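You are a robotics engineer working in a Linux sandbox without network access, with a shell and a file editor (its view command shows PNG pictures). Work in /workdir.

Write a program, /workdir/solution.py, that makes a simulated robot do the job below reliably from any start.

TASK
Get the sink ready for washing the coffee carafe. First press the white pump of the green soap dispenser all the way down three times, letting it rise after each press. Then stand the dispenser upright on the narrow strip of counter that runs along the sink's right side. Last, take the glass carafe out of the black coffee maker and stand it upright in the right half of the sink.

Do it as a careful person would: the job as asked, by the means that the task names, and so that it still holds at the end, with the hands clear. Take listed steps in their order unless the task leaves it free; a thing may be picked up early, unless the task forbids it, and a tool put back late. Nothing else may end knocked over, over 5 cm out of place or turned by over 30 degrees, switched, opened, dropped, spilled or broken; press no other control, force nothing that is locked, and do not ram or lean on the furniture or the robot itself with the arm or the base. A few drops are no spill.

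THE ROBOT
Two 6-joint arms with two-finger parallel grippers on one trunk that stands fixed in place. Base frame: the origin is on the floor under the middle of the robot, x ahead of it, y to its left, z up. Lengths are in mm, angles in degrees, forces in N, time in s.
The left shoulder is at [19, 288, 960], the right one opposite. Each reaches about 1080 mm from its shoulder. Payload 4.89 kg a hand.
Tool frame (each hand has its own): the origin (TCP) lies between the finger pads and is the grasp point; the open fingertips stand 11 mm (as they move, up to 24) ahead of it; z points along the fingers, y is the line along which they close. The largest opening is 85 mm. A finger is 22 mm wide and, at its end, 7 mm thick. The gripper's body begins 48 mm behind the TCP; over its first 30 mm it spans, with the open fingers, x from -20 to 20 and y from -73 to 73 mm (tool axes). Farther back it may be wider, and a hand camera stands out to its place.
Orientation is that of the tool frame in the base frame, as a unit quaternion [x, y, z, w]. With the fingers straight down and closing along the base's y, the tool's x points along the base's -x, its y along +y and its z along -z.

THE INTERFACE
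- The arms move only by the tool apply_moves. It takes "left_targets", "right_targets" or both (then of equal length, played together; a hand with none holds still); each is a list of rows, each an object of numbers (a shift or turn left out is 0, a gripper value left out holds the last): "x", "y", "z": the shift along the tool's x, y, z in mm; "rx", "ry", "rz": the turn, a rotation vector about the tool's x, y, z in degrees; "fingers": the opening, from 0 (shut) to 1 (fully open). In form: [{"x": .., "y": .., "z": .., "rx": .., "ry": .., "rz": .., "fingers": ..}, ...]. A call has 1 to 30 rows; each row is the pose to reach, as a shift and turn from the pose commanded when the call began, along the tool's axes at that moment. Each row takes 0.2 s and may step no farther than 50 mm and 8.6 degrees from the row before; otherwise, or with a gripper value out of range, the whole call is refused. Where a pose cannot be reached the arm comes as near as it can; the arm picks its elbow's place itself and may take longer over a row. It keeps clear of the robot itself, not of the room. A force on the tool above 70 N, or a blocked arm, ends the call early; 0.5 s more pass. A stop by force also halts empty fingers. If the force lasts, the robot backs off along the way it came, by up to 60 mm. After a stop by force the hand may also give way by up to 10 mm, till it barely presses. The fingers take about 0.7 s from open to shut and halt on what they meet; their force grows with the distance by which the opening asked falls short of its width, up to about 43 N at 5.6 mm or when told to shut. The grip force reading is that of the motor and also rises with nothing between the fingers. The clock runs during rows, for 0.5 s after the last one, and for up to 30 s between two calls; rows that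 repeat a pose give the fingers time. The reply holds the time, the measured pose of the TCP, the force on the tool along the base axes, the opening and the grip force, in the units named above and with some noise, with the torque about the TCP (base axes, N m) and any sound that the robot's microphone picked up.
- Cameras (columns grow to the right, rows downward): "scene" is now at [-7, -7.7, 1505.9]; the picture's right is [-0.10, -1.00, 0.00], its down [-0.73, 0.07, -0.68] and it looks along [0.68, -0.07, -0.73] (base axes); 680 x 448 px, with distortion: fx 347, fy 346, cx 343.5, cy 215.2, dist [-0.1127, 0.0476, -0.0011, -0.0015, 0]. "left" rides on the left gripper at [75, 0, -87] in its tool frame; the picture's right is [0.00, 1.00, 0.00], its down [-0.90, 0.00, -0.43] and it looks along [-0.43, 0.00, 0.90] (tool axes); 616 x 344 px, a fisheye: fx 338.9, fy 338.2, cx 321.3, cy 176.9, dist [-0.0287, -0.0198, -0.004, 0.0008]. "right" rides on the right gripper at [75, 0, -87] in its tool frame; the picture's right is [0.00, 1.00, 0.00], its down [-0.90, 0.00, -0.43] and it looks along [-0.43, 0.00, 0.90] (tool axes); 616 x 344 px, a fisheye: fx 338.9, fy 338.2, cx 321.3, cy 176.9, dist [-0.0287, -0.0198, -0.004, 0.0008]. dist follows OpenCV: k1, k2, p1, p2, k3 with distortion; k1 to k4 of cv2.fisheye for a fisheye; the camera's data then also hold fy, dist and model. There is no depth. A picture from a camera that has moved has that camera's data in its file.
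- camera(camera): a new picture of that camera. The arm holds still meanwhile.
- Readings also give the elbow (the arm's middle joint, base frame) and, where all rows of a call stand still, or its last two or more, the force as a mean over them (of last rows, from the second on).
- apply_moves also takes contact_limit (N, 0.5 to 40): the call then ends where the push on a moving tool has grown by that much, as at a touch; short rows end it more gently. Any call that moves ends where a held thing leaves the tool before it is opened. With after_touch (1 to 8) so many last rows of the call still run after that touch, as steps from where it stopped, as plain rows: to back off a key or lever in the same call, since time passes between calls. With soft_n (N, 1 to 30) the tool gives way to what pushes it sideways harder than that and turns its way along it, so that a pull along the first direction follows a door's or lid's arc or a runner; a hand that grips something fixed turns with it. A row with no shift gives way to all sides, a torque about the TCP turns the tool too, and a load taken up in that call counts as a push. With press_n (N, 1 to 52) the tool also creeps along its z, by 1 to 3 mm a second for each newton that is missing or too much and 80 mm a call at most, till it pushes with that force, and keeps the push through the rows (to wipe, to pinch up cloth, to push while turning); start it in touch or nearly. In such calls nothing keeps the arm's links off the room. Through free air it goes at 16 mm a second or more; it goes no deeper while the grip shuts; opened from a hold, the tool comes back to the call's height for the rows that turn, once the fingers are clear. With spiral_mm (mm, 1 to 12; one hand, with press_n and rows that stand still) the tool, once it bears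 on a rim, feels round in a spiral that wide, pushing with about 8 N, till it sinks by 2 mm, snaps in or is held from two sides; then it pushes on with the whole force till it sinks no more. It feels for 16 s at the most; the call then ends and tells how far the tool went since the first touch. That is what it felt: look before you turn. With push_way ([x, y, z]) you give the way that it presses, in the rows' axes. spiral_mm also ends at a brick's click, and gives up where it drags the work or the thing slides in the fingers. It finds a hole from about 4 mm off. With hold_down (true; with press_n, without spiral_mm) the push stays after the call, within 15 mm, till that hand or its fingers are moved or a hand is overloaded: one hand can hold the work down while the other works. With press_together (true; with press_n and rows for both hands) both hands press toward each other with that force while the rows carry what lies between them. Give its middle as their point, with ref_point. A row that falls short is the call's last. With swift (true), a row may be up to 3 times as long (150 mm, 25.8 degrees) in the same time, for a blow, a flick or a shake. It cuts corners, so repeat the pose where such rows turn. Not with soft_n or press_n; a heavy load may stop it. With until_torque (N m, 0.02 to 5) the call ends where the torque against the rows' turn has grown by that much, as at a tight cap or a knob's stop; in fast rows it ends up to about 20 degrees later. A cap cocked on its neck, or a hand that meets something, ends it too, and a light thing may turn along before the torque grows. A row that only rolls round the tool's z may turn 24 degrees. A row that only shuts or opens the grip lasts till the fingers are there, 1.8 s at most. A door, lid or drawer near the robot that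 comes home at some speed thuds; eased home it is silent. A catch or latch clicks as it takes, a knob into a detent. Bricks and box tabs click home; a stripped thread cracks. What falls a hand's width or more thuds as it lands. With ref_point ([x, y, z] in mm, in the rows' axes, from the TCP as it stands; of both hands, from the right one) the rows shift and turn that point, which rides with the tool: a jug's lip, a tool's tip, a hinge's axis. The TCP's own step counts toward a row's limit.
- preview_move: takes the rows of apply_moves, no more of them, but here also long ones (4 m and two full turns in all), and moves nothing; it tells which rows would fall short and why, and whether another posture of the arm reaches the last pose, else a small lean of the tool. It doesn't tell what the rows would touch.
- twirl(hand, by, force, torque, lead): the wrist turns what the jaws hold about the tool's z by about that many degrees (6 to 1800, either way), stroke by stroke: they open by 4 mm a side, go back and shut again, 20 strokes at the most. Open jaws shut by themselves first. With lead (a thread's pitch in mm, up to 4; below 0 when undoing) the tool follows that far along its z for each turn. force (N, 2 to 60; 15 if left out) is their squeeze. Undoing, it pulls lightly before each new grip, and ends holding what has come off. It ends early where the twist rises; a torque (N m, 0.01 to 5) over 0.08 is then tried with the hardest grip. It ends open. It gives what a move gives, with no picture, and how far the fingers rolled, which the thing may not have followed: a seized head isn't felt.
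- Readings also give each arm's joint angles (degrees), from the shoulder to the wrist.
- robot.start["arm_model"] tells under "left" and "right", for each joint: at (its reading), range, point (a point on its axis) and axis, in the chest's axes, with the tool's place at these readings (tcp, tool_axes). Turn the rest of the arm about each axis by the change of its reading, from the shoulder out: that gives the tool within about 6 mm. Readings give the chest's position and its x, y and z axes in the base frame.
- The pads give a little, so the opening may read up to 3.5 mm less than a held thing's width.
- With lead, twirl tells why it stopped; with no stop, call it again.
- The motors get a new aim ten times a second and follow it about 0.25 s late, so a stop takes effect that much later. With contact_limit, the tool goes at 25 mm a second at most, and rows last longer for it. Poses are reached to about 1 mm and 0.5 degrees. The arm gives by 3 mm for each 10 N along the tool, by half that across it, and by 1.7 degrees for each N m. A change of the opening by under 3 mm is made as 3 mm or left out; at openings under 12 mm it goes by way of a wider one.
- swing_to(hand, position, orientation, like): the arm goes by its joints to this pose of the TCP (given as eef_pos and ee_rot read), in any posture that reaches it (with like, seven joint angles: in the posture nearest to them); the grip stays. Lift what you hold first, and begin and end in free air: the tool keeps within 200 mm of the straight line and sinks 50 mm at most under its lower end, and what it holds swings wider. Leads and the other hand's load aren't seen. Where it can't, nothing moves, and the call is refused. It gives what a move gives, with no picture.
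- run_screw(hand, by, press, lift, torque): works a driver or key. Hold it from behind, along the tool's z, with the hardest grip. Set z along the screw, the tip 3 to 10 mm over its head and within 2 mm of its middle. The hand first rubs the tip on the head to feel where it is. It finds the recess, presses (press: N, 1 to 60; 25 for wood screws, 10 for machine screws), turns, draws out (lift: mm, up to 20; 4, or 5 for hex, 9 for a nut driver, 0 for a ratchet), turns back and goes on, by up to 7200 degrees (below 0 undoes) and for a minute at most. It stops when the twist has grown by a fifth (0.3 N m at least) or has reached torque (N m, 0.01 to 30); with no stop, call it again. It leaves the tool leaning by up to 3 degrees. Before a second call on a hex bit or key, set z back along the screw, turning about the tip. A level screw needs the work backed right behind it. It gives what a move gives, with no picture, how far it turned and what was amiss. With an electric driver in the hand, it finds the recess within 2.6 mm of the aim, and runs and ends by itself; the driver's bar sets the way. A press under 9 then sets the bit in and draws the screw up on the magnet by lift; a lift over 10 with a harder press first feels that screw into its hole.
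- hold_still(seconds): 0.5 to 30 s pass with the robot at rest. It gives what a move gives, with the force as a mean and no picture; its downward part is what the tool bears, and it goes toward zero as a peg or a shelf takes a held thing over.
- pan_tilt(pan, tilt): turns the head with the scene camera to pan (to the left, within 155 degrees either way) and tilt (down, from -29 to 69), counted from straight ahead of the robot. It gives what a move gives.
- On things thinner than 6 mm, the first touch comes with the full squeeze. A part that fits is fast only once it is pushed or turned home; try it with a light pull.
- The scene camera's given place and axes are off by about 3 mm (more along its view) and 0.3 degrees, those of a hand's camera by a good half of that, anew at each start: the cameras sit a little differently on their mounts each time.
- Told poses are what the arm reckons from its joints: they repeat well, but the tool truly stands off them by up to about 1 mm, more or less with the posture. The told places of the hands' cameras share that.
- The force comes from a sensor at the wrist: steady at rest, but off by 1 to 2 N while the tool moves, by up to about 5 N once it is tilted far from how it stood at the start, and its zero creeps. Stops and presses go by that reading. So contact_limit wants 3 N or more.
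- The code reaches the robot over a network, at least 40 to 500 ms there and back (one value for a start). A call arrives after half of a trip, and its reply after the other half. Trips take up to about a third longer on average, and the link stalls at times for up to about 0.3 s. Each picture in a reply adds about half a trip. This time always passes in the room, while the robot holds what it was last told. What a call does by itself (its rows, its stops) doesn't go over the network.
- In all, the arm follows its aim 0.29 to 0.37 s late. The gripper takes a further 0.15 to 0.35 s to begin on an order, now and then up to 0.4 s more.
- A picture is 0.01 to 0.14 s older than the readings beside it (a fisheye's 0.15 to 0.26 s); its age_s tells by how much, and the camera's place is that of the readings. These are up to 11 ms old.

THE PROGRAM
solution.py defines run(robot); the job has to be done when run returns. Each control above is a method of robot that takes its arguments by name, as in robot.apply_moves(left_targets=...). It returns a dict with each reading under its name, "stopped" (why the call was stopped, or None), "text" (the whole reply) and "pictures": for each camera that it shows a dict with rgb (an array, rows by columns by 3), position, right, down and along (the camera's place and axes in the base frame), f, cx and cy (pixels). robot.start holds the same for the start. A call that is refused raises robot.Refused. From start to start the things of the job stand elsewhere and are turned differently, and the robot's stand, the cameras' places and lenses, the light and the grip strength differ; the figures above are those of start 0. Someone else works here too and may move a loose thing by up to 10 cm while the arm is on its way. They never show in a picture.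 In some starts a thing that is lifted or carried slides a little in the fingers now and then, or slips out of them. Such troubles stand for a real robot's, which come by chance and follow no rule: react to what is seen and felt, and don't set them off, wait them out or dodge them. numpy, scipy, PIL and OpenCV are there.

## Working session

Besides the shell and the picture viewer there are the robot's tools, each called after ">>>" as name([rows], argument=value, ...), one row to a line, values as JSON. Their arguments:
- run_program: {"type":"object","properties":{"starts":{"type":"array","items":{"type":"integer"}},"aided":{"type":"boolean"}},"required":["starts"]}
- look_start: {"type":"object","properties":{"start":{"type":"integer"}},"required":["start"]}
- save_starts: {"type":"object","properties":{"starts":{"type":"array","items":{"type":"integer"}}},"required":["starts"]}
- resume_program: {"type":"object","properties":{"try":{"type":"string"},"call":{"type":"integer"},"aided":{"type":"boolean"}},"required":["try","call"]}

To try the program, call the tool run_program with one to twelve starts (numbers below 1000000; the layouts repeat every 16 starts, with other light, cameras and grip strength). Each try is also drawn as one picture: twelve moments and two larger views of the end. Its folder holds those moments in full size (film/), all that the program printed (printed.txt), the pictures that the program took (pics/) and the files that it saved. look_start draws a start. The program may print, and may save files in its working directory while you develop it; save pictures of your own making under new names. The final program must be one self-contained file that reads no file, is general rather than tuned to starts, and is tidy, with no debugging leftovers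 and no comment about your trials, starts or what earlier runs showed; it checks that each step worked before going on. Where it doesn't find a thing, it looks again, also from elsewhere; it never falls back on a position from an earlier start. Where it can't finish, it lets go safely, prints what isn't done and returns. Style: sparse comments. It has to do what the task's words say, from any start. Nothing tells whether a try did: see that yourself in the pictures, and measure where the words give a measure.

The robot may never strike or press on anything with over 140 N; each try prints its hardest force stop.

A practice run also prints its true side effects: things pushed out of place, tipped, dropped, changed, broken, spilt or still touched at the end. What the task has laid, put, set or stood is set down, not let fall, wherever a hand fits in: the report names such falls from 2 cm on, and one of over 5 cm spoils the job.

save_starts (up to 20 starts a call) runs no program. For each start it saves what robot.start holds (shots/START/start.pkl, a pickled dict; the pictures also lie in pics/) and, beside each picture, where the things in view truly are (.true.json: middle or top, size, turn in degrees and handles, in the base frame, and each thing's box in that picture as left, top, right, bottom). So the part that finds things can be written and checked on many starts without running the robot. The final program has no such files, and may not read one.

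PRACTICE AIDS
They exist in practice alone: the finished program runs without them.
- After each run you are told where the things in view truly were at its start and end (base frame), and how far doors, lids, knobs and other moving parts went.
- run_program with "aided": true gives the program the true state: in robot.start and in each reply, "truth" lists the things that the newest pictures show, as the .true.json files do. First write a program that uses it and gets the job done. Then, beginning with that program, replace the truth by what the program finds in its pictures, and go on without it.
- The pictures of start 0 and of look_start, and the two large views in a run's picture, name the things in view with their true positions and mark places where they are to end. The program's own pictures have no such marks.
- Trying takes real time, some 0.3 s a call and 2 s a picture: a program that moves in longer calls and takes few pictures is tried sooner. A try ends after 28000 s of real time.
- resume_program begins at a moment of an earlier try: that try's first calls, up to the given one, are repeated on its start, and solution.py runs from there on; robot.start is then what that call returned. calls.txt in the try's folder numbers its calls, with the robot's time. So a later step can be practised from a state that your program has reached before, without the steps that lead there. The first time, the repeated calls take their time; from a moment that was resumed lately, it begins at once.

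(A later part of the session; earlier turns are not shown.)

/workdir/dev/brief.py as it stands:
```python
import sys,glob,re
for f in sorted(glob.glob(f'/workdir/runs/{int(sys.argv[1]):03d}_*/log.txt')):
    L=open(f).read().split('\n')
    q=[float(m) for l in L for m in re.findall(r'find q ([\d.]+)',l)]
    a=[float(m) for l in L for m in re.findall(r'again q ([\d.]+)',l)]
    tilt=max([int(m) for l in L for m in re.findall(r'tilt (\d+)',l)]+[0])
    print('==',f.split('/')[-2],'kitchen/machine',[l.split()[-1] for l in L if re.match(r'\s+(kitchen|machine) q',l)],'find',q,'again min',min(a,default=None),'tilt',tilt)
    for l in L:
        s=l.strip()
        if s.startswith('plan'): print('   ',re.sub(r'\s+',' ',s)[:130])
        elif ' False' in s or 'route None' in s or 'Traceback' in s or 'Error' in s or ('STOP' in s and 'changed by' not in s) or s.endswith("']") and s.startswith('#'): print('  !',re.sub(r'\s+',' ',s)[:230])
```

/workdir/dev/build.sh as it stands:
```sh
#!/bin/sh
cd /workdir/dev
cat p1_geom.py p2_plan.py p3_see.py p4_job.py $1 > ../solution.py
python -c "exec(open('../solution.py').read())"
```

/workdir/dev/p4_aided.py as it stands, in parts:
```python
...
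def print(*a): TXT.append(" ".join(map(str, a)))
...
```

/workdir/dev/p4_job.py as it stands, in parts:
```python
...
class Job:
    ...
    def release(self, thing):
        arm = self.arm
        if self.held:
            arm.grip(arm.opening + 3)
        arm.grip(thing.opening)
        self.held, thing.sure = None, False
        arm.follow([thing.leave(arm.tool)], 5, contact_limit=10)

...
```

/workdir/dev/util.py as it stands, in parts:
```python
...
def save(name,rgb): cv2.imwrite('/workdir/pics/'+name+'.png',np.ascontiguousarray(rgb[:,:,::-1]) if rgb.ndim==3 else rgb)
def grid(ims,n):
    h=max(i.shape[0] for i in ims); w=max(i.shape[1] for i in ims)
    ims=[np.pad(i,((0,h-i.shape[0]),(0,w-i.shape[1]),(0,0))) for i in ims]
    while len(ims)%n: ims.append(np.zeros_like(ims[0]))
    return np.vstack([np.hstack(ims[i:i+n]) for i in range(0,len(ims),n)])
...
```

>>> run_program(starts=[200,201,202,203,204,205,206,207], aided=false)

```text
start 200: the program ran to its end; ended at 197 s after 80 calls; force stops 0; side effects: none; picture: runs/020_start200/film.png
truly, at the start (base frame, mm): soap dispenser pump middle [683.0, 675.0, 918.0], slid to -0.0 (shut 0.0, open 13.0); soap dispenser middle [684.0, 665.0, 828.0], turned -86.0 degrees; sink counter top [530.0, 465.0, 910.0], turned -90.0 degrees; coffee carafe middle [727.0, 185.0, 997.0], turned -177.0 degrees; kitchen sink top [590.0, 689.0, 760.0], turned -90.0 degrees; coffee maker lid middle [765.0, 156.0, 1161.0], turned to -0.0 degrees (shut 0.0, open 58.0); paper towel roll middle [775.0, 355.0, 1057.0], turned -90.0 degrees; lid middle [825.0, 472.0, 1153.0], turned -75.0 degrees; lid middle [830.0, 585.0, 1096.0], turned -80.0 degrees; soap refill bottle middle [825.0, 472.0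, 1034.0], turned -75.0 degrees
truly, at the end (base frame, mm): soap dispenser pump middle [631.0, 471.0, 1068.0], slid to -0.0 (shut 0.0, open 13.0); soap dispenser middle [631.0, 461.0, 978.0], turned -91.0 degrees; sink counter top [530.0, 465.0, 910.0], turned -90.0 degrees; coffee carafe middle [584.0, 707.0, 815.0], turned 121.0 degrees; kitchen sink top [590.0, 689.0, 760.0], turned -90.0 degrees; lid middle [825.0, 472.0, 1153.0], turned -75.0 degrees; lid middle [830.0, 585.0, 1096.0], turned -80.0 degrees; paper towel roll middle [775.0, 355.0, 1057.0], turned -90.0 degrees; soap refill bottle middle [825.0, 472.0, 1034.0], turned -75.0 degrees; drip coffee maker plug middle [882.0, 432.0, 1255.0], turned -90.0 degrees; dish soap bottle middle [830.0, 585.0, 1007.0], turned -80.0 degrees; outlet reset button middle [898.0, 462.0, 1243.0], slid to 3.0 (shut 0.0, open 3.0); outlet test button middle [896.0, 462.0, 1267.0], slid to -0.0 (shut 0.0, open 3.0); drip coffee maker cord middle [846.0, 332.0, 1055.0]; sink stopper middle [832.0, 700.0, 932.0], turned -90.0 degrees; coffee maker switch middle [711.0, 256.0, 927.0], turned to -0.0 degrees (shut 0.0, open 14.0)
truly, parts that move: soap dispenser pump slides from 0 (shut) to 13 (open) mm: -0 at the start, -0 to 13 on the way, -0 at the end; coffee maker lid turns from 0 (shut) to 58 (open) degrees: -0 at the start, -0 to -0 on the way, -0 at the end; faucet lever turns from 0 (shut) to 28 (open) degrees: -0 at the start, -0 to -0 on the way, -0 at the end; coffee maker switch turns from 0 (shut) to 14 (open) degrees: -0 at the start, -0 to -0 on the way, -0 at the end; outlet reset button slides from 0 (shut) to 3 (open) mm: 3 at the start, 3 to 3 on the way, 3 at the end; outlet test button slides from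 0 (shut) to 3 (open) mm: -0 at the start, -0 to -0 on the way, -0 at the end
Done.

start 201: the program ran to its end; ended at 190 s after 82 calls; force stops 0; side effects: none; picture: runs/020_start201/film.png
truly, at the start (base frame, mm): soap dispenser pump middle [582.0, 659.0, 918.0], slid to -0.0 (shut 0.0, open 13.0); soap dispenser middle [587.0, 651.0, 828.0], turned -56.0 degrees; sink counter top [580.0, 465.0, 910.0], turned -90.0 degrees; coffee carafe middle [777.0, 185.0, 997.0], turned -177.0 degrees
truly, at the end (base frame, mm): soap dispenser pump middle [673.0, 467.0, 1068.0], slid to -0.0 (shut 0.0, open 13.0); soap dispenser middle [677.0, 459.0, 978.0], turned -64.0 degrees; sink counter top [580.0, 465.0, 910.0], turned -90.0 degrees; coffee carafe middle [640.0, 692.0, 815.0], turned 120.0 degrees; kitchen sink top [640.0, 689.0, 760.0], turned -90.0 degrees; lid middle [875.0, 472.0, 1153.0], turned -75.0 degrees; lid middle [880.0, 585.0, 1096.0], turned -80.0 degrees; paper towel roll middle [825.0, 355.0, 1057.0], turned -90.0 degrees; soap refill bottle middle [875.0, 472.0, 1034.0], turned -75.0 degrees; drip coffee maker plug middle [932.0, 432.0, 1255.0], turned -90.0 degrees; dish soap bottle middle [880.0, 585.0, 1007.0], turned -80.0 degrees; outlet reset button middle [948.0, 462.0, 1243.0], slid to 3.0 (shut 0.0, open 3.0); outlet test button middle [946.0, 462.0, 1267.0], slid to -0.0 (shut 0.0, open 3.0); drip coffee maker cord middle [896.0, 332.0, 1055.0]; sink stopper middle [882.0, 700.0, 932.0], turned -90.0 degrees; coffee maker switch middle [761.0, 256.0, 927.0], turned to -0.0 degrees (shut 0.0, open 14.0)
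truly, parts that move: soap dispenser pump slides from 0 (shut) to 13 (open) mm: -0 at the start, -0 to 13 on the way, -0 at the end; faucet lever turns from 0 (shut) to 28 (open) degrees: -0 at the start, -0 to -0 on the way, -0 at the end; coffee maker switch turns from 0 (shut) to 14 (open) degrees: -0 at the start, -0 to -0 on the way, -0 at the end; outlet test button slides from 0 (shut) to 3 (open) mm: -0 at the start, -0 to -0 on the way, -0 at the end; coffee maker lid turns from 0 (shut) to 58 (open) degrees: -0 at the start, -0 to -0 on the way, -0 at the end; outlet reset button slides from 0 (shut) to 3 (open) mm: 3 at the start, 3 to 3 on the way, 3 at the end
Done.

start 202: the program ran to its end; ended at 183 s after 82 calls; force stops 0; side effects: none; picture: runs/020_start202/film.png
truly, at the start (base frame, mm): soap dispenser pump middle [562.0, 679.0, 918.0], slid to -0.0 (shut 0.0, open 13.0); soap dispenser middle [572.0, 681.0, 828.0], turned 11.0 degrees; sink counter top [580.0, 465.0, 910.0], turned -90.0 degrees; coffee carafe middle [777.0, 185.0, 997.0], turned -177.0 degrees; kitchen sink top [640.0, 689.0, 760.0], turned -90.0 degrees
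truly, at the end (base frame, mm): soap dispenser pump middle [669.0, 461.0, 1068.0], slid to -0.0 (shut 0.0, open 13.0); soap dispenser middle [679.0, 460.0, 978.0], turned -10.0 degrees; sink counter top [580.0, 465.0, 910.0], turned -90.0 degrees; coffee carafe middle [627.0, 705.0, 815.0], turned 119.0 degrees; kitchen sink top [640.0, 689.0, 760.0], turned -90.0 degrees; lid middle [875.0, 472.0, 1153.0], turned -75.0 degrees; lid middle [880.0, 585.0, 1096.0], turned -80.0 degrees; paper towel roll middle [825.0, 355.0, 1057.0], turned -90.0 degrees; soap refill bottle middle [875.0, 472.0, 1034.0], turned -75.0 degrees; drip coffee maker plug middle [932.0, 432.0, 1255.0], turned -90.0 degrees; dish soap bottle middle [880.0, 585.0, 1007.0], turned -80.0 degrees; outlet reset button middle [948.0, 462.0, 1243.0], slid to 3.0 (shut 0.0, open 3.0); outlet test button middle [946.0, 462.0, 1267.0], slid to -0.0 (shut 0.0, open 3.0); drip coffee maker cord middle [896.0, 332.0, 1055.0]; sink stopper middle [882.0, 700.0, 932.0], turned -90.0 degrees; coffee maker switch middle [761.0, 256.0, 927.0], turned to -0.0 degrees (shut 0.0, open 14.0)
truly, parts that move: soap dispenser pump slides from 0 (shut) to 13 (open) mm: -0 at the start, -0 to 13 on the way, -0 at the end; faucet lever turns from 0 (shut) to 28 (open) degrees: -0 at the start, -0 to -0 on the way, -0 at the end; coffee maker switch turns from 0 (shut) to 14 (open) degrees: -0 at the start, -0 to -0 on the way, -0 at the end; coffee maker lid turns from 0 (shut) to 58 (open) degrees: -0 at the start, -0 to -0 on the way, -0 at the end; outlet reset button slides from 0 (shut) to 3 (open) mm: 3 at the start, 3 to 3 on the way, 3 at the end; outlet test button slides from 0 (shut) to 3 (open) mm: -0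 at the start, -0 to -0 on the way, -0 at the end
Done.

start 203: the program ran to its end; ended at 218 s after 103 calls; force stops 0; side effects: none; picture: runs/020_start203/film.png
truly, at the start (base frame, mm): soap dispenser pump middle [972.0, -27.0, 918.0], slid to -0.0 (shut 0.0, open 13.0); soap dispenser middle [964.0, -22.0, 828.0], turned 145.0 degrees; sink counter top [774.0, -117.0, 910.0], turned -135.0 degrees; coffee carafe middle [716.0, -454.0, 997.0], turned 138.0 degrees; kitchen sink top [975.0, -1.0, 760.0], turned -135.0 degrees; coffee maker lid middle [722.0, -501.0, 1161.0], turned to -0.0 degrees (shut 0.0, open 58.0); drip coffee maker middle [722.0, -499.0, 1032.0], turned 163.0 degrees; coffee maker switch middle [754.0, -392.0, 927.0], turned to -0.0 degrees (shut 0.0, open 14.0); paper towel roll middle [870.0, -368.0, 1057.0], turned -135.0 degrees
truly, at the end (base frame, mm): soap dispenser pump middle [849.0, -193.0, 1068.0], slid to -0.0 (shut 0.0, open 13.0); soap dispenser middle [842.0, -187.0, 978.0], turned 142.0 degrees; sink counter top [774.0, -117.0, 910.0], turned -135.0 degrees; coffee carafe middle [907.0, 43.0, 815.0], turned 164.0 degrees; dish soap bottle middle [1071.0, -244.0, 1007.0], turned -125.0 degrees; sink stopper middle [1154.0, -164.0, 932.0], turned -135.0 degrees; fork middle [1104.0, 339.0, 941.0], turned 93.0 degrees; lid middle [1071.0, -244.0, 1096.0], turned -125.0 degrees; soap refill bottle middle [988.0, -320.0, 1034.0], turned -120.0 degrees; cutlery caddy middle [1145.0, 340.0, 855.0], turned -135.0 degrees; teaspoon middle [1135.0, 371.0, 918.0], turned 19.0 degrees; paper towel roll middle [870.0, -368.0, 1057.0], turned -135.0 degrees; lid middle [988.0, -320.0, 1153.0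], turned -120.0 degrees; spoon middle [1176.0, 363.0, 940.0], turned -55.0 degrees
truly, parts that move: soap dispenser pump slides from 0 (shut) to 13 (open) mm: -0 at the start, -0 to 13 on the way, -0 at the end; coffee maker lid turns from 0 (shut) to 58 (open) degrees: -0 at the start, -0 to -0 on the way, -0 at the end; coffee maker switch turns from 0 (shut) to 14 (open) degrees: -0 at the start, -0 to -0 on the way, -0 at the end; mug cabinet right door turns from 0 (shut) to 105 (open) degrees: 0 at the start, 0 to 0 on the way, 0 at the end; faucet lever turns from 0 (shut) to 28 (open) degrees: -0 at the start, -0 to -0 on the way, -0 at the end; outlet test button slides from 0 (shut) to 3 (open) mm: -0 at the start, -0 to -0 on the way, -0 at the end
Stopped: nothing bears the carafe. Not done: stand the carafe in the sink; check that the dispenser still stands on the strip.

start 204: the program ran to its end; ended at 194 s after 86 calls; force stops 0; side effects: none; picture: runs/020_start204/film.png
truly, at the start (base frame, mm): soap dispenser pump middle [891.0, 62.0, 918.0], slid to -0.0 (shut 0.0, open 13.0); soap dispenser middle [895.0, 71.0, 828.0], turned 66.0 degrees; sink counter top [774.0, -117.0, 910.0], turned -135.0 degrees; coffee carafe middle [716.0, -454.0, 997.0], turned 138.0 degrees; coffee maker lid middle [722.0, -501.0, 1161.0], turned to -0.0 degrees (shut 0.0, open 58.0); coffee maker switch middle [754.0, -392.0, 927.0], turned to -0.0 degrees (shut 0.0, open 14.0); drip coffee maker middle [722.0, -499.0, 1032.0], turned 163.0 degrees; paper towel roll middle [870.0, -368.0, 1057.0], turned -135.0 degrees
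truly, at the end (base frame, mm): soap dispenser pump middle [801.0, -165.0, 1068.0], slid to -0.0 (shut 0.0, open 13.0); soap dispenser middle [810.0, -163.0, 978.0], turned 15.0 degrees; sink counter top [774.0, -117.0, 910.0], turned -135.0 degrees; coffee carafe middle [996.0, -39.0, 815.0], turned 115.0 degrees; kitchen sink top [975.0, -1.0, 760.0], turned -135.0 degrees; lid middle [988.0, -320.0, 1153.0], turned -120.0 degrees; paper towel roll middle [870.0, -368.0, 1057.0], turned -135.0 degrees; lid middle [1071.0, -244.0, 1096.0], turned -125.0 degrees; soap refill bottle middle [988.0, -320.0, 1034.0], turned -120.0 degrees; dish soap bottle middle [1071.0, -244.0, 1007.0], turned -125.0 degrees; coffee maker switch middle [754.0, -392.0, 927.0], turned to -0.0 degrees (shut 0.0, open 14.0)
truly, parts that move: soap dispenser pump slides from 0 (shut) to 13 (open) mm: -0 at the start, -0 to 13 on the way, -0 at the end; coffee maker lid turns from 0 (shut) to 58 (open) degrees: -0 at the start, -0 to -0 on the way, -0 at the end; coffee maker switch turns from 0 (shut) to 14 (open) degrees: -0 at the start, -0 to -0 on the way, -0 at the end; mug cabinet right door turns from 0 (shut) to 105 (open) degrees: 0 at the start, 0 to 0 on the way, 0 at the end; faucet lever turns from 0 (shut) to 28 (open) degrees: -0 at the start, -0 to -0 on the way, -0 at the end
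Done.

start 205: the program ran to its end; ended at 180 s after 85 calls; force stops 0; side effects: none; picture: runs/020_start205/film.png
truly, at the start (base frame, mm): soap dispenser pump middle [967.0, 5.0, 918.0], slid to -0.0 (shut 0.0, open 13.0); soap dispenser middle [957.0, 4.0, 828.0], turned -176.0 degrees; sink counter top [704.0, -46.0, 910.0], turned -135.0 degrees; coffee carafe middle [645.0, -383.0, 997.0], turned 138.0 degrees; kitchen sink top [904.0, 70.0, 760.0], turned -135.0 degrees; coffee maker lid middle [651.0, -430.0, 1161.0], turned to -0.0 degrees (shut 0.0, open 58.0); drip coffee maker middle [651.0, -429.0, 1032.0], turned 163.0 degrees; coffee maker switch middle [684.0, -321.0, 927.0], turned to -0.0 degrees (shut 0.0, open 14.0); paper towel roll middle [799.0, -297.0, 1057.0], turned -135.0 degrees
truly, at the end (base frame, mm): soap dispenser pump middle [781.0, -121.0, 1068.0], slid to -0.0 (shut 0.0, open 13.0); soap dispenser middle [771.0, -120.0, 978.0], turned 175.0 degrees; sink counter top [704.0, -46.0, 910.0], turned -135.0 degrees; coffee carafe middle [931.0, 59.0, 815.0], turned 94.0 degrees; kitchen sink top [904.0, 70.0, 760.0], turned -135.0 degrees; lid middle [917.0, -249.0, 1153.0], turned -120.0 degrees; paper towel roll middle [799.0, -297.0, 1057.0], turned -135.0 degrees; lid middle [1001.0, -173.0, 1096.0], turned -125.0 degrees; coffee maker lid middle [651.0, -430.0, 1161.0], turned to -0.0 degrees (shut 0.0, open 58.0); soap refill bottle middle [917.0, -249.0, 1034.0], turned -120.0 degrees; dish soap bottle middle [1001.0, -173.0, 1007.0], turned -125.0 degrees; drip coffee maker plug middle [929.0, -318.0, 1255.0], turned -135.0 degrees; drip coffee maker cord middle [833.0, -363.0,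 1055.0]; coffee maker switch middle [684.0, -321.0, 927.0], turned to -0.0 degrees (shut 0.0, open 14.0); drip coffee maker middle [651.0, -429.0, 1032.0], turned 163.0 degrees; outlet test button middle [960.0, -307.0, 1267.0], slid to -0.0 (shut 0.0, open 3.0)
truly, parts that move: soap dispenser pump slides from 0 (shut) to 13 (open) mm: -0 at the start, -0 to 13 on the way, -0 at the end; coffee maker lid turns from 0 (shut) to 58 (open) degrees: -0 at the start, -0 to -0 on the way, -0 at the end; coffee maker switch turns from 0 (shut) to 14 (open) degrees: -0 at the start, -0 to -0 on the way, -0 at the end; faucet lever turns from 0 (shut) to 28 (open) degrees: -0 at the start, -0 to -0 on the way, -0 at the end; outlet test button slides from 0 (shut) to 3 (open) mm: -0 at the start, -0 to -0 on the way, -0 at the end
Done.

start 206: the program ran to its end; ended at 245 s after 96 calls; force stops 0; side effects: none; picture: runs/020_start206/film.png
truly, at the start (base frame, mm): soap dispenser pump middle [1013.0, 144.0, 918.0], slid to -0.0 (shut 0.0, open 13.0); soap dispenser middle [1022.0, 139.0, 828.0], turned -29.0 degrees; sink counter top [774.0, -46.0, 910.0], turned -135.0 degrees; coffee carafe middle [716.0, -383.0, 997.0], turned 138.0 degrees; kitchen sink top [975.0, 70.0, 760.0], turned -135.0 degrees; coffee maker lid middle [722.0, -430.0, 1161.0], turned to -0.0 degrees (shut 0.0, open 58.0); drip coffee maker middle [722.0, -429.0, 1032.0], turned 163.0 degrees; coffee maker switch middle [754.0, -321.0, 927.0], turned to -0.0 degrees (shut 0.0, open 14.0); paper towel roll middle [870.0, -297.0, 1057.0], turned -135.0 degrees; drip coffee maker cord middle [904.0, -363.0, 1055.0]
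truly, at the end (base frame, mm): soap dispenser pump middle [833.0, -111.0, 1068.0], slid to -0.0 (shut 0.0, open 13.0); soap dispenser middle [841.0, -117.0, 978.0], turned -35.0 degrees; sink counter top [774.0, -46.0, 910.0], turned -135.0 degrees; coffee carafe middle [1006.0, 50.0, 815.0], turned 115.0 degrees; kitchen sink top [975.0, 70.0, 760.0], turned -135.0 degrees; lid middle [988.0, -249.0, 1153.0], turned -120.0 degrees; lid middle [1071.0, -173.0, 1096.0], turned -125.0 degrees; paper towel roll middle [870.0, -297.0, 1057.0], turned -135.0 degrees; soap refill bottle middle [988.0, -249.0, 1034.0], turned -120.0 degrees; coffee maker lid middle [722.0, -430.0, 1161.0], turned to -0.0 degrees (shut 0.0, open 58.0); dish soap bottle middle [1071.0, -173.0, 1007.0], turned -125.0 degrees; drip coffee maker middle [722.0, -429.0, 1032.0], turned 163.0 degrees; small skillet middle [633.0, -682.0, 1229.0], turned -135.0 degrees; drip coffee maker plug middle [1000.0, -318.0, 1255.0], turned -135.0 degrees; drip coffee maker cord middle [904.0, -363.0, 1055.0]; coffee maker switch middle [754.0, -321.0, 927.0], turned to -0.0 degrees (shut 0.0, open 14.0)
truly, parts that move: soap dispenser pump slides from 0 (shut) to 13 (open) mm: -0 at the start, -0 to 13 on the way, -0 at the end; coffee maker lid turns from 0 (shut) to 58 (open) degrees: -0 at the start, -0 to -0 on the way, -0 at the end; coffee maker switch turns from 0 (shut) to 14 (open) degrees: -0 at the start, -0 to -0 on the way, -0 at the end; faucet lever turns from 0 (shut) to 28 (open) degrees: -0 at the start, -0 to -0 on the way, -0 at the end
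Done.

start 207: the program ran to its end; ended at 191 s after 83 calls; force stops 0; side effects: none; picture: runs/020_start207/film.png
truly, at the start (base frame, mm): soap dispenser pump middle [932.0, 83.0, 918.0], slid to -0.0 (shut 0.0, open 13.0); soap dispenser middle [931.0, 93.0, 828.0], turned 97.0 degrees; sink counter top [739.0, -152.0, 910.0], turned -135.0 degrees; coffee carafe middle [681.0, -489.0, 997.0], turned 138.0 degrees; kitchen sink top [940.0, -36.0, 760.0], turned -135.0 degrees; coffee maker lid middle [687.0, -536.0, 1161.0], turned to -0.0 degrees (shut 0.0, open 58.0); drip coffee maker middle [686.0, -535.0, 1032.0], turned 163.0 degrees; coffee maker switch middle [719.0, -427.0, 927.0], turned to -0.0 degrees (shut 0.0, open 14.0); paper towel roll middle [834.0, -403.0, 1057.0], turned -135.0 degrees
truly, at the end (base frame, mm): soap dispenser pump middle [799.0, -222.0, 1068.0], slid to -0.0 (shut 0.0, open 13.0); soap dispenser middle [794.0, -213.0, 978.0], turned 116.0 degrees; sink counter top [739.0, -152.0, 910.0], turned -135.0 degrees; coffee carafe middle [937.0, -47.0, 815.0], turned 95.0 degrees; paper towel roll middle [834.0, -403.0, 1057.0], turned -135.0 degrees; lid middle [953.0, -355.0, 1153.0], turned -120.0 degrees; lid middle [1036.0, -279.0, 1096.0], turned -125.0 degrees; soap refill bottle middle [953.0, -355.0, 1034.0], turned -120.0 degrees; dish soap bottle middle [1036.0, -279.0, 1007.0], turned -125.0 degrees; coffee maker switch middle [719.0, -427.0, 927.0], turned to -0.0 degrees (shut 0.0, open 14.0); drip coffee maker cord middle [869.0, -469.0, 1055.0]; small skillet middle [597.0, -788.0, 1229.0], turned -135.0 degrees; drip coffee maker plug middle [965.0, -424.0, 1255.0], turned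 -135.0 degrees
truly, parts that move: soap dispenser pump slides from 0 (shut) to 13 (open) mm: -0 at the start, -0 to 13 on the way, -0 at the end; coffee maker lid turns from 0 (shut) to 58 (open) degrees: -0 at the start, -0 to -0 on the way, -0 at the end; coffee maker switch turns from 0 (shut) to 14 (open) degrees: -0 at the start, -0 to -0 on the way, -0 at the end; faucet lever turns from 0 (shut) to 28 (open) degrees: -0 at the start, -0 to -0 on the way, -0 at the end
Done.
```

View /workdir/runs/020_start203/film.png

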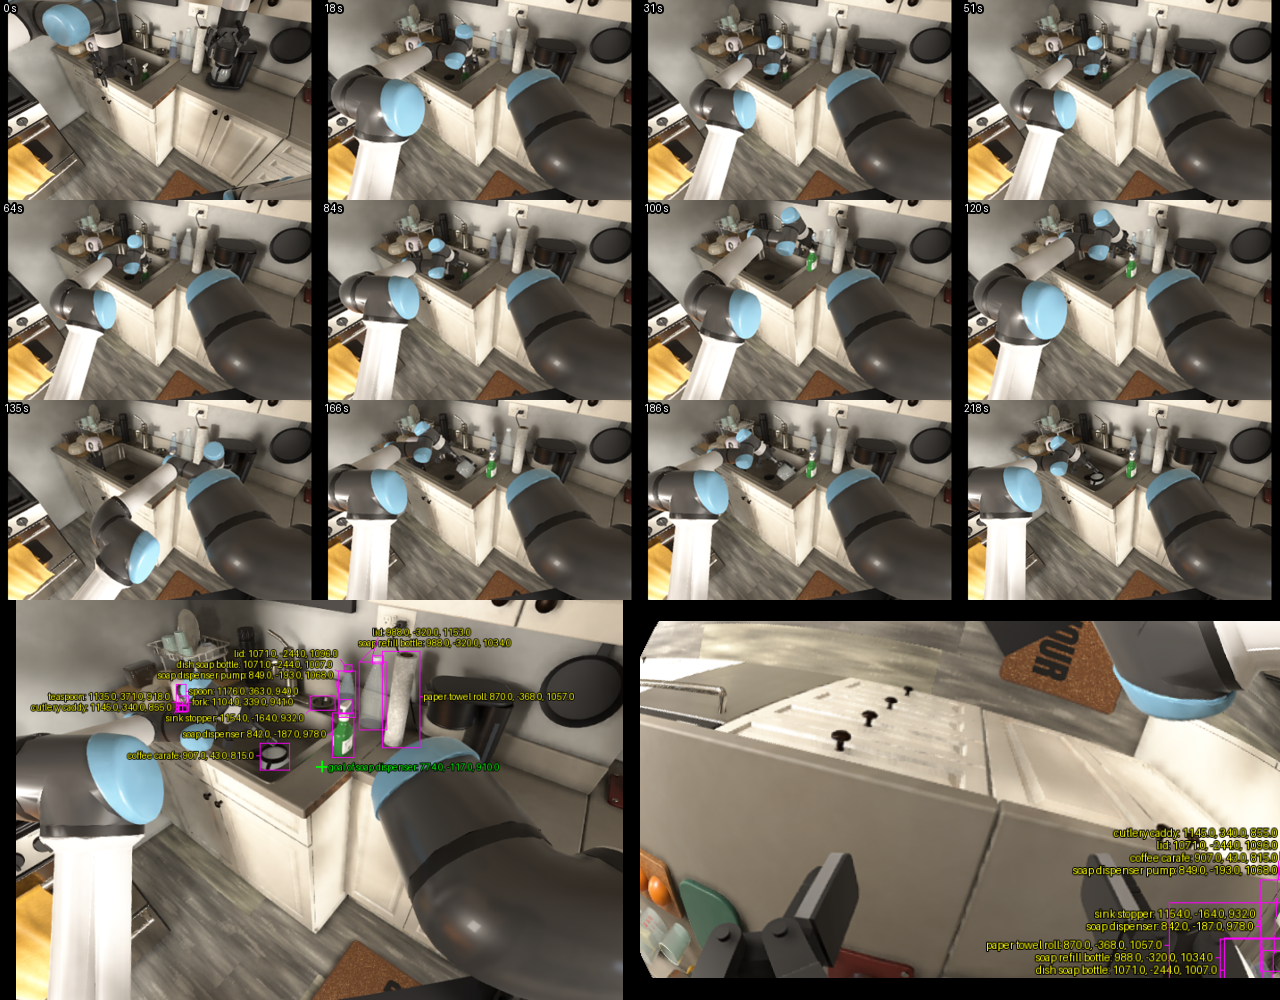

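```bash
cd /workdir/runs; sed -n '56,110p' 020_start203/calls.txt | tr '\n' ';'; ls 020_start203/pics | tr '\n' ' '; echo; cat 020_start206/calls.txt | tr '\n' ';'
```

```text
56 111.7 s hold_still;57 113.9 s apply_moves;58 115.7 s apply_moves;59 119.9 s apply_moves;60 122.6 s apply_moves;61 122.7 s camera;62 126.9 s apply_moves;63 127.0 s camera;64 131.0 s apply_moves;65 131.1 s camera;66 135.1 s apply_moves;67 135.2 s camera;68 137.4 s apply_moves;69 141.9 s apply_moves;70 146.3 s apply_moves;71 151.3 s apply_moves;72 156.1 s apply_moves;73 161.3 s apply_moves;74 162.4 s hold_still;75 166.2 s apply_moves;76 169.9 s apply_moves;77 171.5 s hold_still;78 172.9 s apply_moves;79 174.5 s hold_still;80 175.9 s apply_moves;81 177.5 s hold_still;82 178.8 s apply_moves;83 180.4 s hold_still;84 181.8 s apply_moves;85 183.4 s hold_still;86 184.7 s apply_moves;87 186.3 s hold_still;88 187.7 s apply_moves;89 189.3 s hold_still;90 190.7 s apply_moves;91 192.2 s hold_still;92 193.6 s apply_moves;93 194.7 s hold_still;94 200.7 s apply_moves;95 202.2 s apply_moves;96 203.8 s hold_still;97 205.2 s apply_moves;98 206.7 s hold_still;99 208.1 s apply_moves;100 209.7 s hold_still;101 211.9 s apply_moves;102 213.9 s apply_moves;103 217.7 s apply_moves;000_left.json 000_left.png 000_right.json 000_right.png 000_scene.json 000_scene.png 004_scene.json 004_scene.png 007_left.json 007_left.png 009_left.json 009_left.png 012_left.json 012_left.png 023_left.json 023_left.png 025_left.json 025_left.png 038_left.json 038_left.png 040_left.json 040_left.png 053_left.json 053_left.png 057_left.json 057_left.png 059_left.json 059_left.png 078_left.json 078_left.png 081_left.json 081_left.png 083_left.json 083_left.png 086_left.json 086_left.png 
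1 8.4 s apply_moves;2 8.8 s camera;3 16.3 s apply_moves;4 16.8 s camera;5 20.7 s apply_moves;6 21.1 s camera;7 25.1 s apply_moves;8 25.4 s camera;9 28.6 s apply_moves;10 30.5 s apply_moves;11 32.3 s apply_moves;12 34.2 s apply_moves;13 36.0 s apply_moves;14 37.9 s apply_moves;15 40.6 s apply_moves;16 43.6 s hold_still;17 44.0 s camera;18 46.3 s apply_moves;19 46.8 s camera;20 50.0 s apply_moves;21 51.8 s apply_moves;22 53.7 s apply_moves;23 55.5 s apply_moves;24 57.4 s apply_moves;25 59.4 s apply_moves;26 61.2 s apply_moves;27 63.8 s apply_moves;28 66.8 s hold_still;29 67.3 s camera;30 69.6 s apply_moves;31 70.0 s camera;32 73.2 s apply_moves;33 75.0 s apply_moves;34 76.9 s apply_moves;35 78.7 s apply_moves;36 80.5 s apply_moves;37 82.4 s apply_moves;38 85.0 s apply_moves;39 88.0 s hold_still;40 88.5 s camera;41 91.2 s apply_moves;42 94.8 s apply_moves;43 95.3 s camera;44 100.1 s apply_moves;45 100.5 s camera;46 103.1 s apply_moves;47 106.9 s apply_moves;48 108.9 s apply_moves;49 110.6 s apply_moves;50 113.2 s apply_moves;51 117.6 s apply_moves;52 120.8 s apply_moves;53 121.2 s camera;54 125.7 s apply_moves;55 126.2 s camera;56 131.0 s apply_moves;57 131.5 s camera;58 134.0 s apply_moves;59 137.9 s apply_moves;60 143.4 s apply_moves;61 144.8 s hold_still;62 149.2 s apply_moves;63 151.7 s apply_moves;64 153.7 s hold_still;65 155.3 s apply_moves;66 157.2 s hold_still;67 158.9 s apply_moves;68 161.2 s apply_moves;69 165.6 s apply_moves;70 168.7 s apply_moves;71 169.1 s camera;72 174.2 s apply_moves;73 174.7 s camera;74 179.7 s apply_moves;75 180.2 s camera;76 184.6 s apply_moves;77 185.2 s camera;78 187.9 s apply_moves;79 192.8 s apply_moves;80 197.5 s apply_moves;81 202.9 s apply_moves;82 208.0 s apply_moves;83 209.5 s hold_still;84 214.5 s apply_moves;85 216.9 s apply_moves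;86 218.8 s apply_moves;87 220.8 s hold_still;88 222.4 s apply_moves;89 224.3 s hold_still;90 226.6 s apply_moves;91 228.6 s apply_moves;92 234.6 s apply_moves;93 237.6 s apply_moves;94 238.1 s camera;95 244.0 s apply_moves;96 244.5 s camera;
```

```bash
cd /workdir/dev; ls ../runs/020_start203/film; python - <<'E'
from util import *
import glob
ims=[]
for f in sorted(glob.glob('/workdir/runs/020_start203/film/*.png'))[8:]:
    im=cv2.imread(f)[:,:,::-1]; print(im.shape)
    h,w=im.shape[:2]
    c=im[int(h*.08):int(h*.55),int(w*.22):int(w*.68)]
    c=cv2.resize((255*(c/255.)**.75).astype(np.uint8),None,fx=2,fy=2,interpolation=cv2.INTER_CUBIC); ims.append(c)
save('o',grid(ims,2))
E
cat > probe4.py <<'E'

def run(robot):
    s = robot.start
    print(s["t"], s["left_eef_pos"], s["left_force"], s["left_wrist_torque"], s["left_opening"], s.get("stopped"), s["text"][-300:])
    r = robot.camera(camera="left")
    print([t for t in r["truth"] if "carafe" in t["name"]])
E
./build.sh probe4.py
```

```text
00_0s.png
01_18s.png
02_31s.png
03_51s.png
04_64s.png
05_84s.png
06_100s.png
07_120s.png
08_135s.png
09_166s.png
10_186s.png
11_218s.png
(400, 640, 3)
(400, 640, 3)
(400, 640, 3)
(400, 640, 3)
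```

View /workdir/pics/o.png

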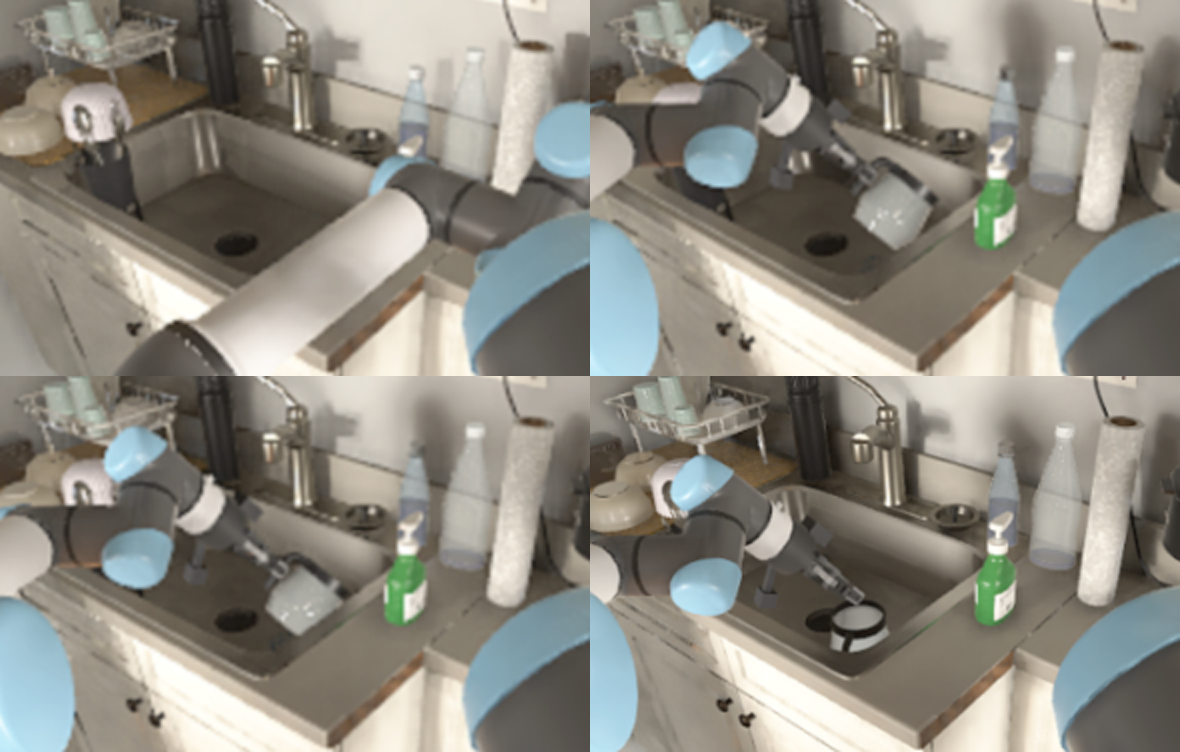

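>>> resume_program(try="020_start203", call=74, aided=true)

```text
start 203: the program ran to its end; ended at 163 s after 1 calls; force stops 0; side effects: carafe tipped; carafe is still touched; picture: runs/021_start203/film.png
truly, at the start (base frame, mm): soap dispenser pump middle [972.0, -27.0, 918.0], slid to -0.0 (shut 0.0, open 13.0); soap dispenser middle [964.0, -22.0, 828.0], turned 145.0 degrees; sink counter top [774.0, -117.0, 910.0], turned -135.0 degrees; coffee carafe middle [716.0, -454.0, 997.0], turned 138.0 degrees; kitchen sink top [975.0, -1.0, 760.0], turned -135.0 degrees; coffee maker lid middle [722.0, -501.0, 1161.0], turned to -0.0 degrees (shut 0.0, open 58.0); drip coffee maker middle [722.0, -499.0, 1032.0], turned 163.0 degrees; coffee maker switch middle [754.0, -392.0, 927.0], turned to -0.0 degrees (shut 0.0, open 14.0); paper towel roll middle [870.0, -368.0, 1057.0], turned -135.0 degrees
truly, at the end (base frame, mm): soap dispenser pump middle [849.0, -193.0, 1068.0], slid to -0.0 (shut 0.0, open 13.0); soap dispenser middle [842.0, -187.0, 978.0], turned 142.0 degrees; sink counter top [774.0, -117.0, 910.0], turned -135.0 degrees; coffee carafe middle [909.0, -22.0, 990.0], turned 117.0 degrees; kitchen sink top [975.0, -1.0, 760.0], turned -135.0 degrees; lid middle [1071.0, -244.0, 1096.0], turned -125.0 degrees; dish soap bottle middle [1071.0, -244.0, 1007.0], turned -125.0 degrees; sink stopper middle [1154.0, -164.0, 932.0], turned -135.0 degrees; soap refill bottle middle [988.0, -320.0, 1034.0], turned -120.0 degrees; lid middle [988.0, -320.0, 1153.0], turned -120.0 degrees; paper towel roll middle [870.0, -368.0, 1057.0], turned -135.0 degrees; fork middle [1104.0, 339.0, 941.0], turned 93.0 degrees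; faucet lever middle [1287.0, -31.0, 1125.0], turned to -0.0 degrees (shut 0.0, open 28.0)
truly, parts that move: soap dispenser pump slides from 0 (shut) to 13 (open) mm: -0 at the start, -0 to 13 on the way, -0 at the end; coffee maker lid turns from 0 (shut) to 58 (open) degrees: -0 at the start, -0 to -0 on the way, -0 at the end; coffee maker switch turns from 0 (shut) to 14 (open) degrees: -0 at the start, -0 to -0 on the way, -0 at the end; mug cabinet right door turns from 0 (shut) to 105 (open) degrees: 0 at the start, 0 to 0 on the way, 0 at the end; faucet lever turns from 0 (shut) to 28 (open) degrees: -0 at the start, -0 to -0 on the way, -0 at the end; outlet test button slides from 0 (shut) to 3 (open) mm: -0 at the start, -0 to -0 on the way, -0 at the end
162.4 [888.8, 18.3, 1065.1] [0.4, -0.3, -3.6] [0.04, 0.05, -0.05] 14.1 None [0.05, 0.03, 0.01]
right_opening: 85.1
right_finger_force: 0.0
right_joint angles: [-88.4, -38.8, 0.0, 110.1, 71.4, 89.9, -58.7]
right_elbow: [59.0, -153.0, 1290.9]
chest position: [-0.0, -0.1, 959.9]
chest axes: [[1.0, 0.0, -0.0001], [0.0, 1.0, 0.0], [0.0001, 0.0, 1.0]]
head pan, tilt: [-8.0, 42.2]
[{'name': 'coffee carafe', 'centre': [909.0, -22.0, 990.0], 'size': [155.0, 108.0, 111.0], 'yaw': 117.0, 'tilt': 52, 'foot_top_z': [894.0, 1085.0], 'handles': [[893.0, 11.0, 1048.0]]}]
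```

```bash
cd /workdir/dev; ./build.sh p5_debug.py
```

```text
(no output)
```

>>> run_program(starts=[203,206], aided=true)

```text
start 203: the program ran to its end; ended at 177 s after 82 calls; force stops 0; side effects: none; picture: runs/022_start203/film.png
truly, at the start (base frame, mm): soap dispenser pump middle [972.0, -27.0, 918.0], slid to -0.0 (shut 0.0, open 13.0); soap dispenser middle [964.0, -22.0, 828.0], turned 145.0 degrees; sink counter top [774.0, -117.0, 910.0], turned -135.0 degrees; coffee carafe middle [716.0, -454.0, 997.0], turned 138.0 degrees; kitchen sink top [975.0, -1.0, 760.0], turned -135.0 degrees; coffee maker lid middle [722.0, -501.0, 1161.0], turned to -0.0 degrees (shut 0.0, open 58.0); drip coffee maker middle [722.0, -499.0, 1032.0], turned 163.0 degrees; coffee maker switch middle [754.0, -392.0, 927.0], turned to -0.0 degrees (shut 0.0, open 14.0); paper towel roll middle [870.0, -368.0, 1057.0], turned -135.0 degrees
truly, at the end (base frame, mm): soap dispenser pump middle [848.0, -196.0, 1068.0], slid to -0.0 (shut 0.0, open 13.0); soap dispenser middle [841.0, -189.0, 978.0], turned 134.0 degrees; sink counter top [774.0, -117.0, 910.0], turned -135.0 degrees; coffee carafe middle [984.0, -21.0, 815.0], turned 112.0 degrees; kitchen sink top [975.0, -1.0, 760.0], turned -135.0 degrees; paper towel roll middle [870.0, -368.0, 1057.0], turned -135.0 degrees; lid middle [988.0, -320.0, 1153.0], turned -120.0 degrees; lid middle [1071.0, -244.0, 1096.0], turned -125.0 degrees; soap refill bottle middle [988.0, -320.0, 1034.0], turned -120.0 degrees; dish soap bottle middle [1071.0, -244.0, 1007.0], turned -125.0 degrees; coffee maker switch middle [754.0, -392.0, 927.0], turned to -0.0 degrees (shut 0.0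, open 14.0); drip coffee maker cord middle [904.0, -433.0, 1055.0]; drip coffee maker plug middle [1000.0, -389.0, 1255.0], turned -135.0 degrees; outlet test button middle [1031.0, -378.0, 1267.0], slid to -0.0 (shut 0.0, open 3.0); coffee maker lid middle [722.0, -501.0, 1161.0], turned to -0.0 degrees (shut 0.0, open 58.0)
truly, parts that move: soap dispenser pump slides from 0 (shut) to 13 (open) mm: -0 at the start, -0 to 13 on the way, -0 at the end; coffee maker lid turns from 0 (shut) to 58 (open) degrees: -0 at the start, -0 to -0 on the way, -0 at the end; coffee maker switch turns from 0 (shut) to 14 (open) degrees: -0 at the start, -0 to -0 on the way, -0 at the end; mug cabinet right door turns from 0 (shut) to 105 (open) degrees: 0 at the start, 0 to 0 on the way, 0 at the end; faucet lever turns from 0 (shut) to 28 (open) degrees: -0 at the start, -0 to -0 on the way, -0 at the end; outlet test button slides from 0 (shut) to 3 (open) mm: -0 at the start, -0 to -0 on the way, -0 at the end
Done.

start 206: the program ran to its end; ended at 215 s after 83 calls; force stops 0; side effects: none; picture: runs/022_start206/film.png
truly, at the start (base frame, mm): soap dispenser pump middle [1013.0, 144.0, 918.0], slid to -0.0 (shut 0.0, open 13.0); soap dispenser middle [1022.0, 139.0, 828.0], turned -29.0 degrees; sink counter top [774.0, -46.0, 910.0], turned -135.0 degrees; coffee carafe middle [716.0, -383.0, 997.0], turned 138.0 degrees; kitchen sink top [975.0, 70.0, 760.0], turned -135.0 degrees; coffee maker lid middle [722.0, -430.0, 1161.0], turned to -0.0 degrees (shut 0.0, open 58.0); drip coffee maker middle [722.0, -429.0, 1032.0], turned 163.0 degrees; coffee maker switch middle [754.0, -321.0, 927.0], turned to -0.0 degrees (shut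 0.0, open 14.0); paper towel roll middle [870.0, -297.0, 1057.0], turned -135.0 degrees; drip coffee maker cord middle [904.0, -363.0, 1055.0]
truly, at the end (base frame, mm): soap dispenser pump middle [833.0, -113.0, 1068.0], slid to -0.0 (shut 0.0, open 13.0); soap dispenser middle [841.0, -118.0, 978.0], turned -35.0 degrees; sink counter top [774.0, -46.0, 910.0], turned -135.0 degrees; coffee carafe middle [1007.0, 47.0, 815.0], turned 114.0 degrees; kitchen sink top [975.0, 70.0, 760.0], turned -135.0 degrees; lid middle [988.0, -249.0, 1153.0], turned -120.0 degrees; lid middle [1071.0, -173.0, 1096.0], turned -125.0 degrees; paper towel roll middle [870.0, -297.0, 1057.0], turned -135.0 degrees; soap refill bottle middle [988.0, -249.0, 1034.0], turned -120.0 degrees; coffee maker lid middle [722.0, -430.0, 1161.0], turned to -0.0 degrees (shut 0.0, open 58.0); dish soap bottle middle [1071.0, -173.0, 1007.0], turned -125.0 degrees; drip coffee maker middle [722.0, -429.0, 1032.0], turned 163.0 degrees; drip coffee maker plug middle [1000.0, -318.0, 1255.0], turned -135.0 degrees; small skillet middle [633.0, -682.0, 1229.0], turned -135.0 degrees; drip coffee maker cord middle [904.0, -363.0, 1055.0]; coffee maker switch middle [754.0, -321.0, 927.0], turned to -0.0 degrees (shut 0.0, open 14.0)
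truly, parts that move: soap dispenser pump slides from 0 (shut) to 13 (open) mm: -0 at the start, -0 to 13 on the way, -0 at the end; coffee maker lid turns from 0 (shut) to 58 (open) degrees: -0 at the start, -0 to -0 on the way, -0 at the end; coffee maker switch turns from 0 (shut) to 14 (open) degrees: -0 at the start, -0 to -0 on the way, -0 at the end; faucet lever turns from 0 (shut) to 28 (open) degrees: -0 at the start, -0 to -0 on the way, -0 at the end
Done.
```

```bash
cd /workdir/dev; python brief.py 22; sed -n '/take carafe/,$p' ../runs/022_start203/log.txt | sed 's/  */ /g' | cut -c1-260 | head -50
```

```text
== 022_start203 kitchen/machine ['0.68', '0.61', '0.53'] find [1.0, 0.85, 0.7, 0.77, 0.62, 0.8] again min 0.4 tilt 31
    plan lean 40 at [ -6.2 0. 140.4] goal [100. -3. 910.] yaw 0.0 merit 46.0 48.0 way gap 25 slack 16 (0.8s)
    plan lean 40 at [92.2 -0. 75.8] goal [120. 205. 760.] yaw 160.0 merit 20.0 17.0 way gap 11 slack 13 (1.0s)
== 022_start206 kitchen/machine ['0.69', '0.69', '0.71'] find [0.98, 0.95, 0.87, 0.71, 0.65, 0.59] again min 0.62 tilt 6
    plan lean 35 at [ 3.9 0.7 140.9] goal [100. -3. 910.] yaw -170.0 merit 44.0 60.0 way gap 26 slack 30 (0.8s)
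    plan lean 40 at [92.2 -0. 75.8] goal [120. 224. 760.] yaw 160.0 merit 25.0 17.0 way gap 16 slack 19 (1.1s)
 take carafe True [ 730.2 -468.1 942. ] 138 K [ 217.7 -278.7 942. ] yaw -177.2 [[716.0, -454.0, 997.0] yaw 138.0 tilt 0 [942.0, 1053.0]] (0.4s)
 #67 t 138.0 l n19 cl 10 at [ 599.7 -348. 1027.2] F [ 0.7 -0.4 -3.4] o 14.1 [[654.0, -397.0, 1006.0] yaw 138.0 tilt 0 [950.0, 1062.0]] 
 #68 t 142.4 l n18 cl 10 at [ 561.2 -314.9 1053.1] F [ 0.2 -0.6 -3.8] o 14.1 [[616.0, -363.0, 1032.0] yaw 138.0 tilt 0 [976.0, 1088.0]] 
 convey True (0.0s)
 #69 t 147.3 l n21 cl - at [ 727.3 16.5 1147.7] F [ 0.3 -0.3 -3.7] o 14.1 [[768.0, -44.0, 1126.0] yaw 124.0 tilt 0 [1071.0, 1182.0]] 
 #70 t 152.1 l n20 cl - at [963.9 24.9 904.5] F [ 0.3 -0.6 -3.5] o 14.1 [[991.0, -31.0, 848.0] yaw 116.0 tilt 31 [760.0, 936.0]] 
 convey True (0.0s)
 #71 t 153.2 l n0 cl - at [963.9 24.9 904.6] F [ 0.3 -0.3 -3. ] o 14.1 [[991.0, -31.0, 848.0] yaw 116.0 tilt 31 [760.0, 936.0]] 
 #72 t 155.2 l n19 cl 4 at [964.3 25.5 895.9] F [ 0.6 -1.6 -1.5] o 14.1 [[991.0, -30.0, 839.0] yaw 116.0 tilt 31 [752.0, 927.0]] STOP stopped in row 7 (left hand): the force on the tool changed by as much as was asked; the commanded pose now li 
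 #73 t 156.8 l n0 cl - at [964.2 25.6 896. ] F [ 0.6 -1.3 -2.1] o 14.1 [[991.0, -30.0, 840.0] yaw 116.0 tilt 31 [752.0, 927.0]] 
 #74 t 158.2 l n3 cl - at [964.2 25.8 895.6] F [ 0.3 -0.8 0.7] o 14.1 [[991.0, -30.0, 839.0] yaw 116.0 tilt 31 [752.0, 927.0]] 
 #75 t 159.7 l n0 cl - at [964.2 25.8 895.5] F [ 0.4 -0.5 0.9] o 14.1 [[991.0, -30.0, 839.0] yaw 116.0 tilt 31 [752.0, 927.0]] 
 set_down True (0.0s)
 #76 t 161.1 l n3 cl - at [964. 24.8 894.2] F [ 0.5 -1.4 -0.8] o 17.3 [[984.0, -21.0, 815.0] yaw 112.0 tilt 0 [760.0, 871.0]] 
 #77 t 163.1 l n3 cl - at [964. 24.8 894.2] F [ 1.2 -1.2 -1.2] o 45.1 [[984.0, -21.0, 815.0] yaw 112.0 tilt 0 [760.0, 871.0]] 
 #78 t 168.8 l n25 cl 10 at [ 963.9 24.9 1004.4] F [ 0.7 -1.1 -1.5] o 45.1 
 release carafe None [1004. -57.5 760. ] 115 K [120. 205. 760.] yaw 160.0 [[984.0, -21.0, 815.0] yaw 112.0 tilt 0 [760.0, 871.0]] (0.0s)
 route 1 (0.0s)
 #79 t 171.4 l n9 cl - at [ 910.7 104.3 1026.9] F [ 0.8 -0.8 -0.8] o 85.1 
 picture 16
 find q 0.62 (2.0s)
 locate carafe None [991.6 -40. 760. ] 112 K [ 98.8 208.5 760. ] yaw 157.0 [[984.0, -21.0, 815.0] yaw 112.0 tilt 0 [760.0, 871.0]] (2.1s)
shift carafe None [991.6 -40. 760. ] 112 K [ 98.8 208.5 760. ] yaw 157.0 [[984.0, -21.0, 815.0] yaw 112.0 tilt 0 [760.0, 871.0]] (4.3s)
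 route 1 (0.0s)
 #81 t 177.2 l n14 cl - at [ 762.2 -53.7 1150.5] F [ 0.9 -0.3 -0.9] o 85.1 
 picture 17
 find q 0.80 (0.5s)
 locate dispenser None [ 839.7 -188.6 910. ] -45 K [ 96.9 -4. 910. ] yaw -0.1 [[841.0, -189.0, 978.0] yaw 134.0 tilt 0 [910.0, 1047.0]] (0.6s)
shift dispenser None [ 839.7 -188.6 910. ] -45 K [ 96.9 -4. 910. ] yaw -0.1 [[841.0, -189.0, 978.0] yaw 134.0 tilt 0 [910.0, 1047.0]] (0.6s)
['stopped', 'text', 't', 'left_eef_pos', 'left_ee_rot', 'left_force', 'left_wrist_torque', 'left_opening', 'left_finger_force', 'left_joint angles', 'left_elbow', 'right_eef_pos', 'right_ee_rot', 'right_force', 'right_wrist_torque', 'right_opening', 'right_fin
```

```bash
cd /workdir/dev
cat > probe4.py <<'E'

def run(robot):
    s = robot.start
    print(s["t"], s["left_eef_pos"], s["left_force"], s["left_wrist_torque"], s["left_opening"], s.get("stopped"))
    r = robot.camera(camera="left")
    print([t for t in r["truth"] if "carafe" in t["name"]])
E
./build.sh probe4.py; ls ../runs/021_start203/pics
```

```text
097_left.json
097_left.png
```

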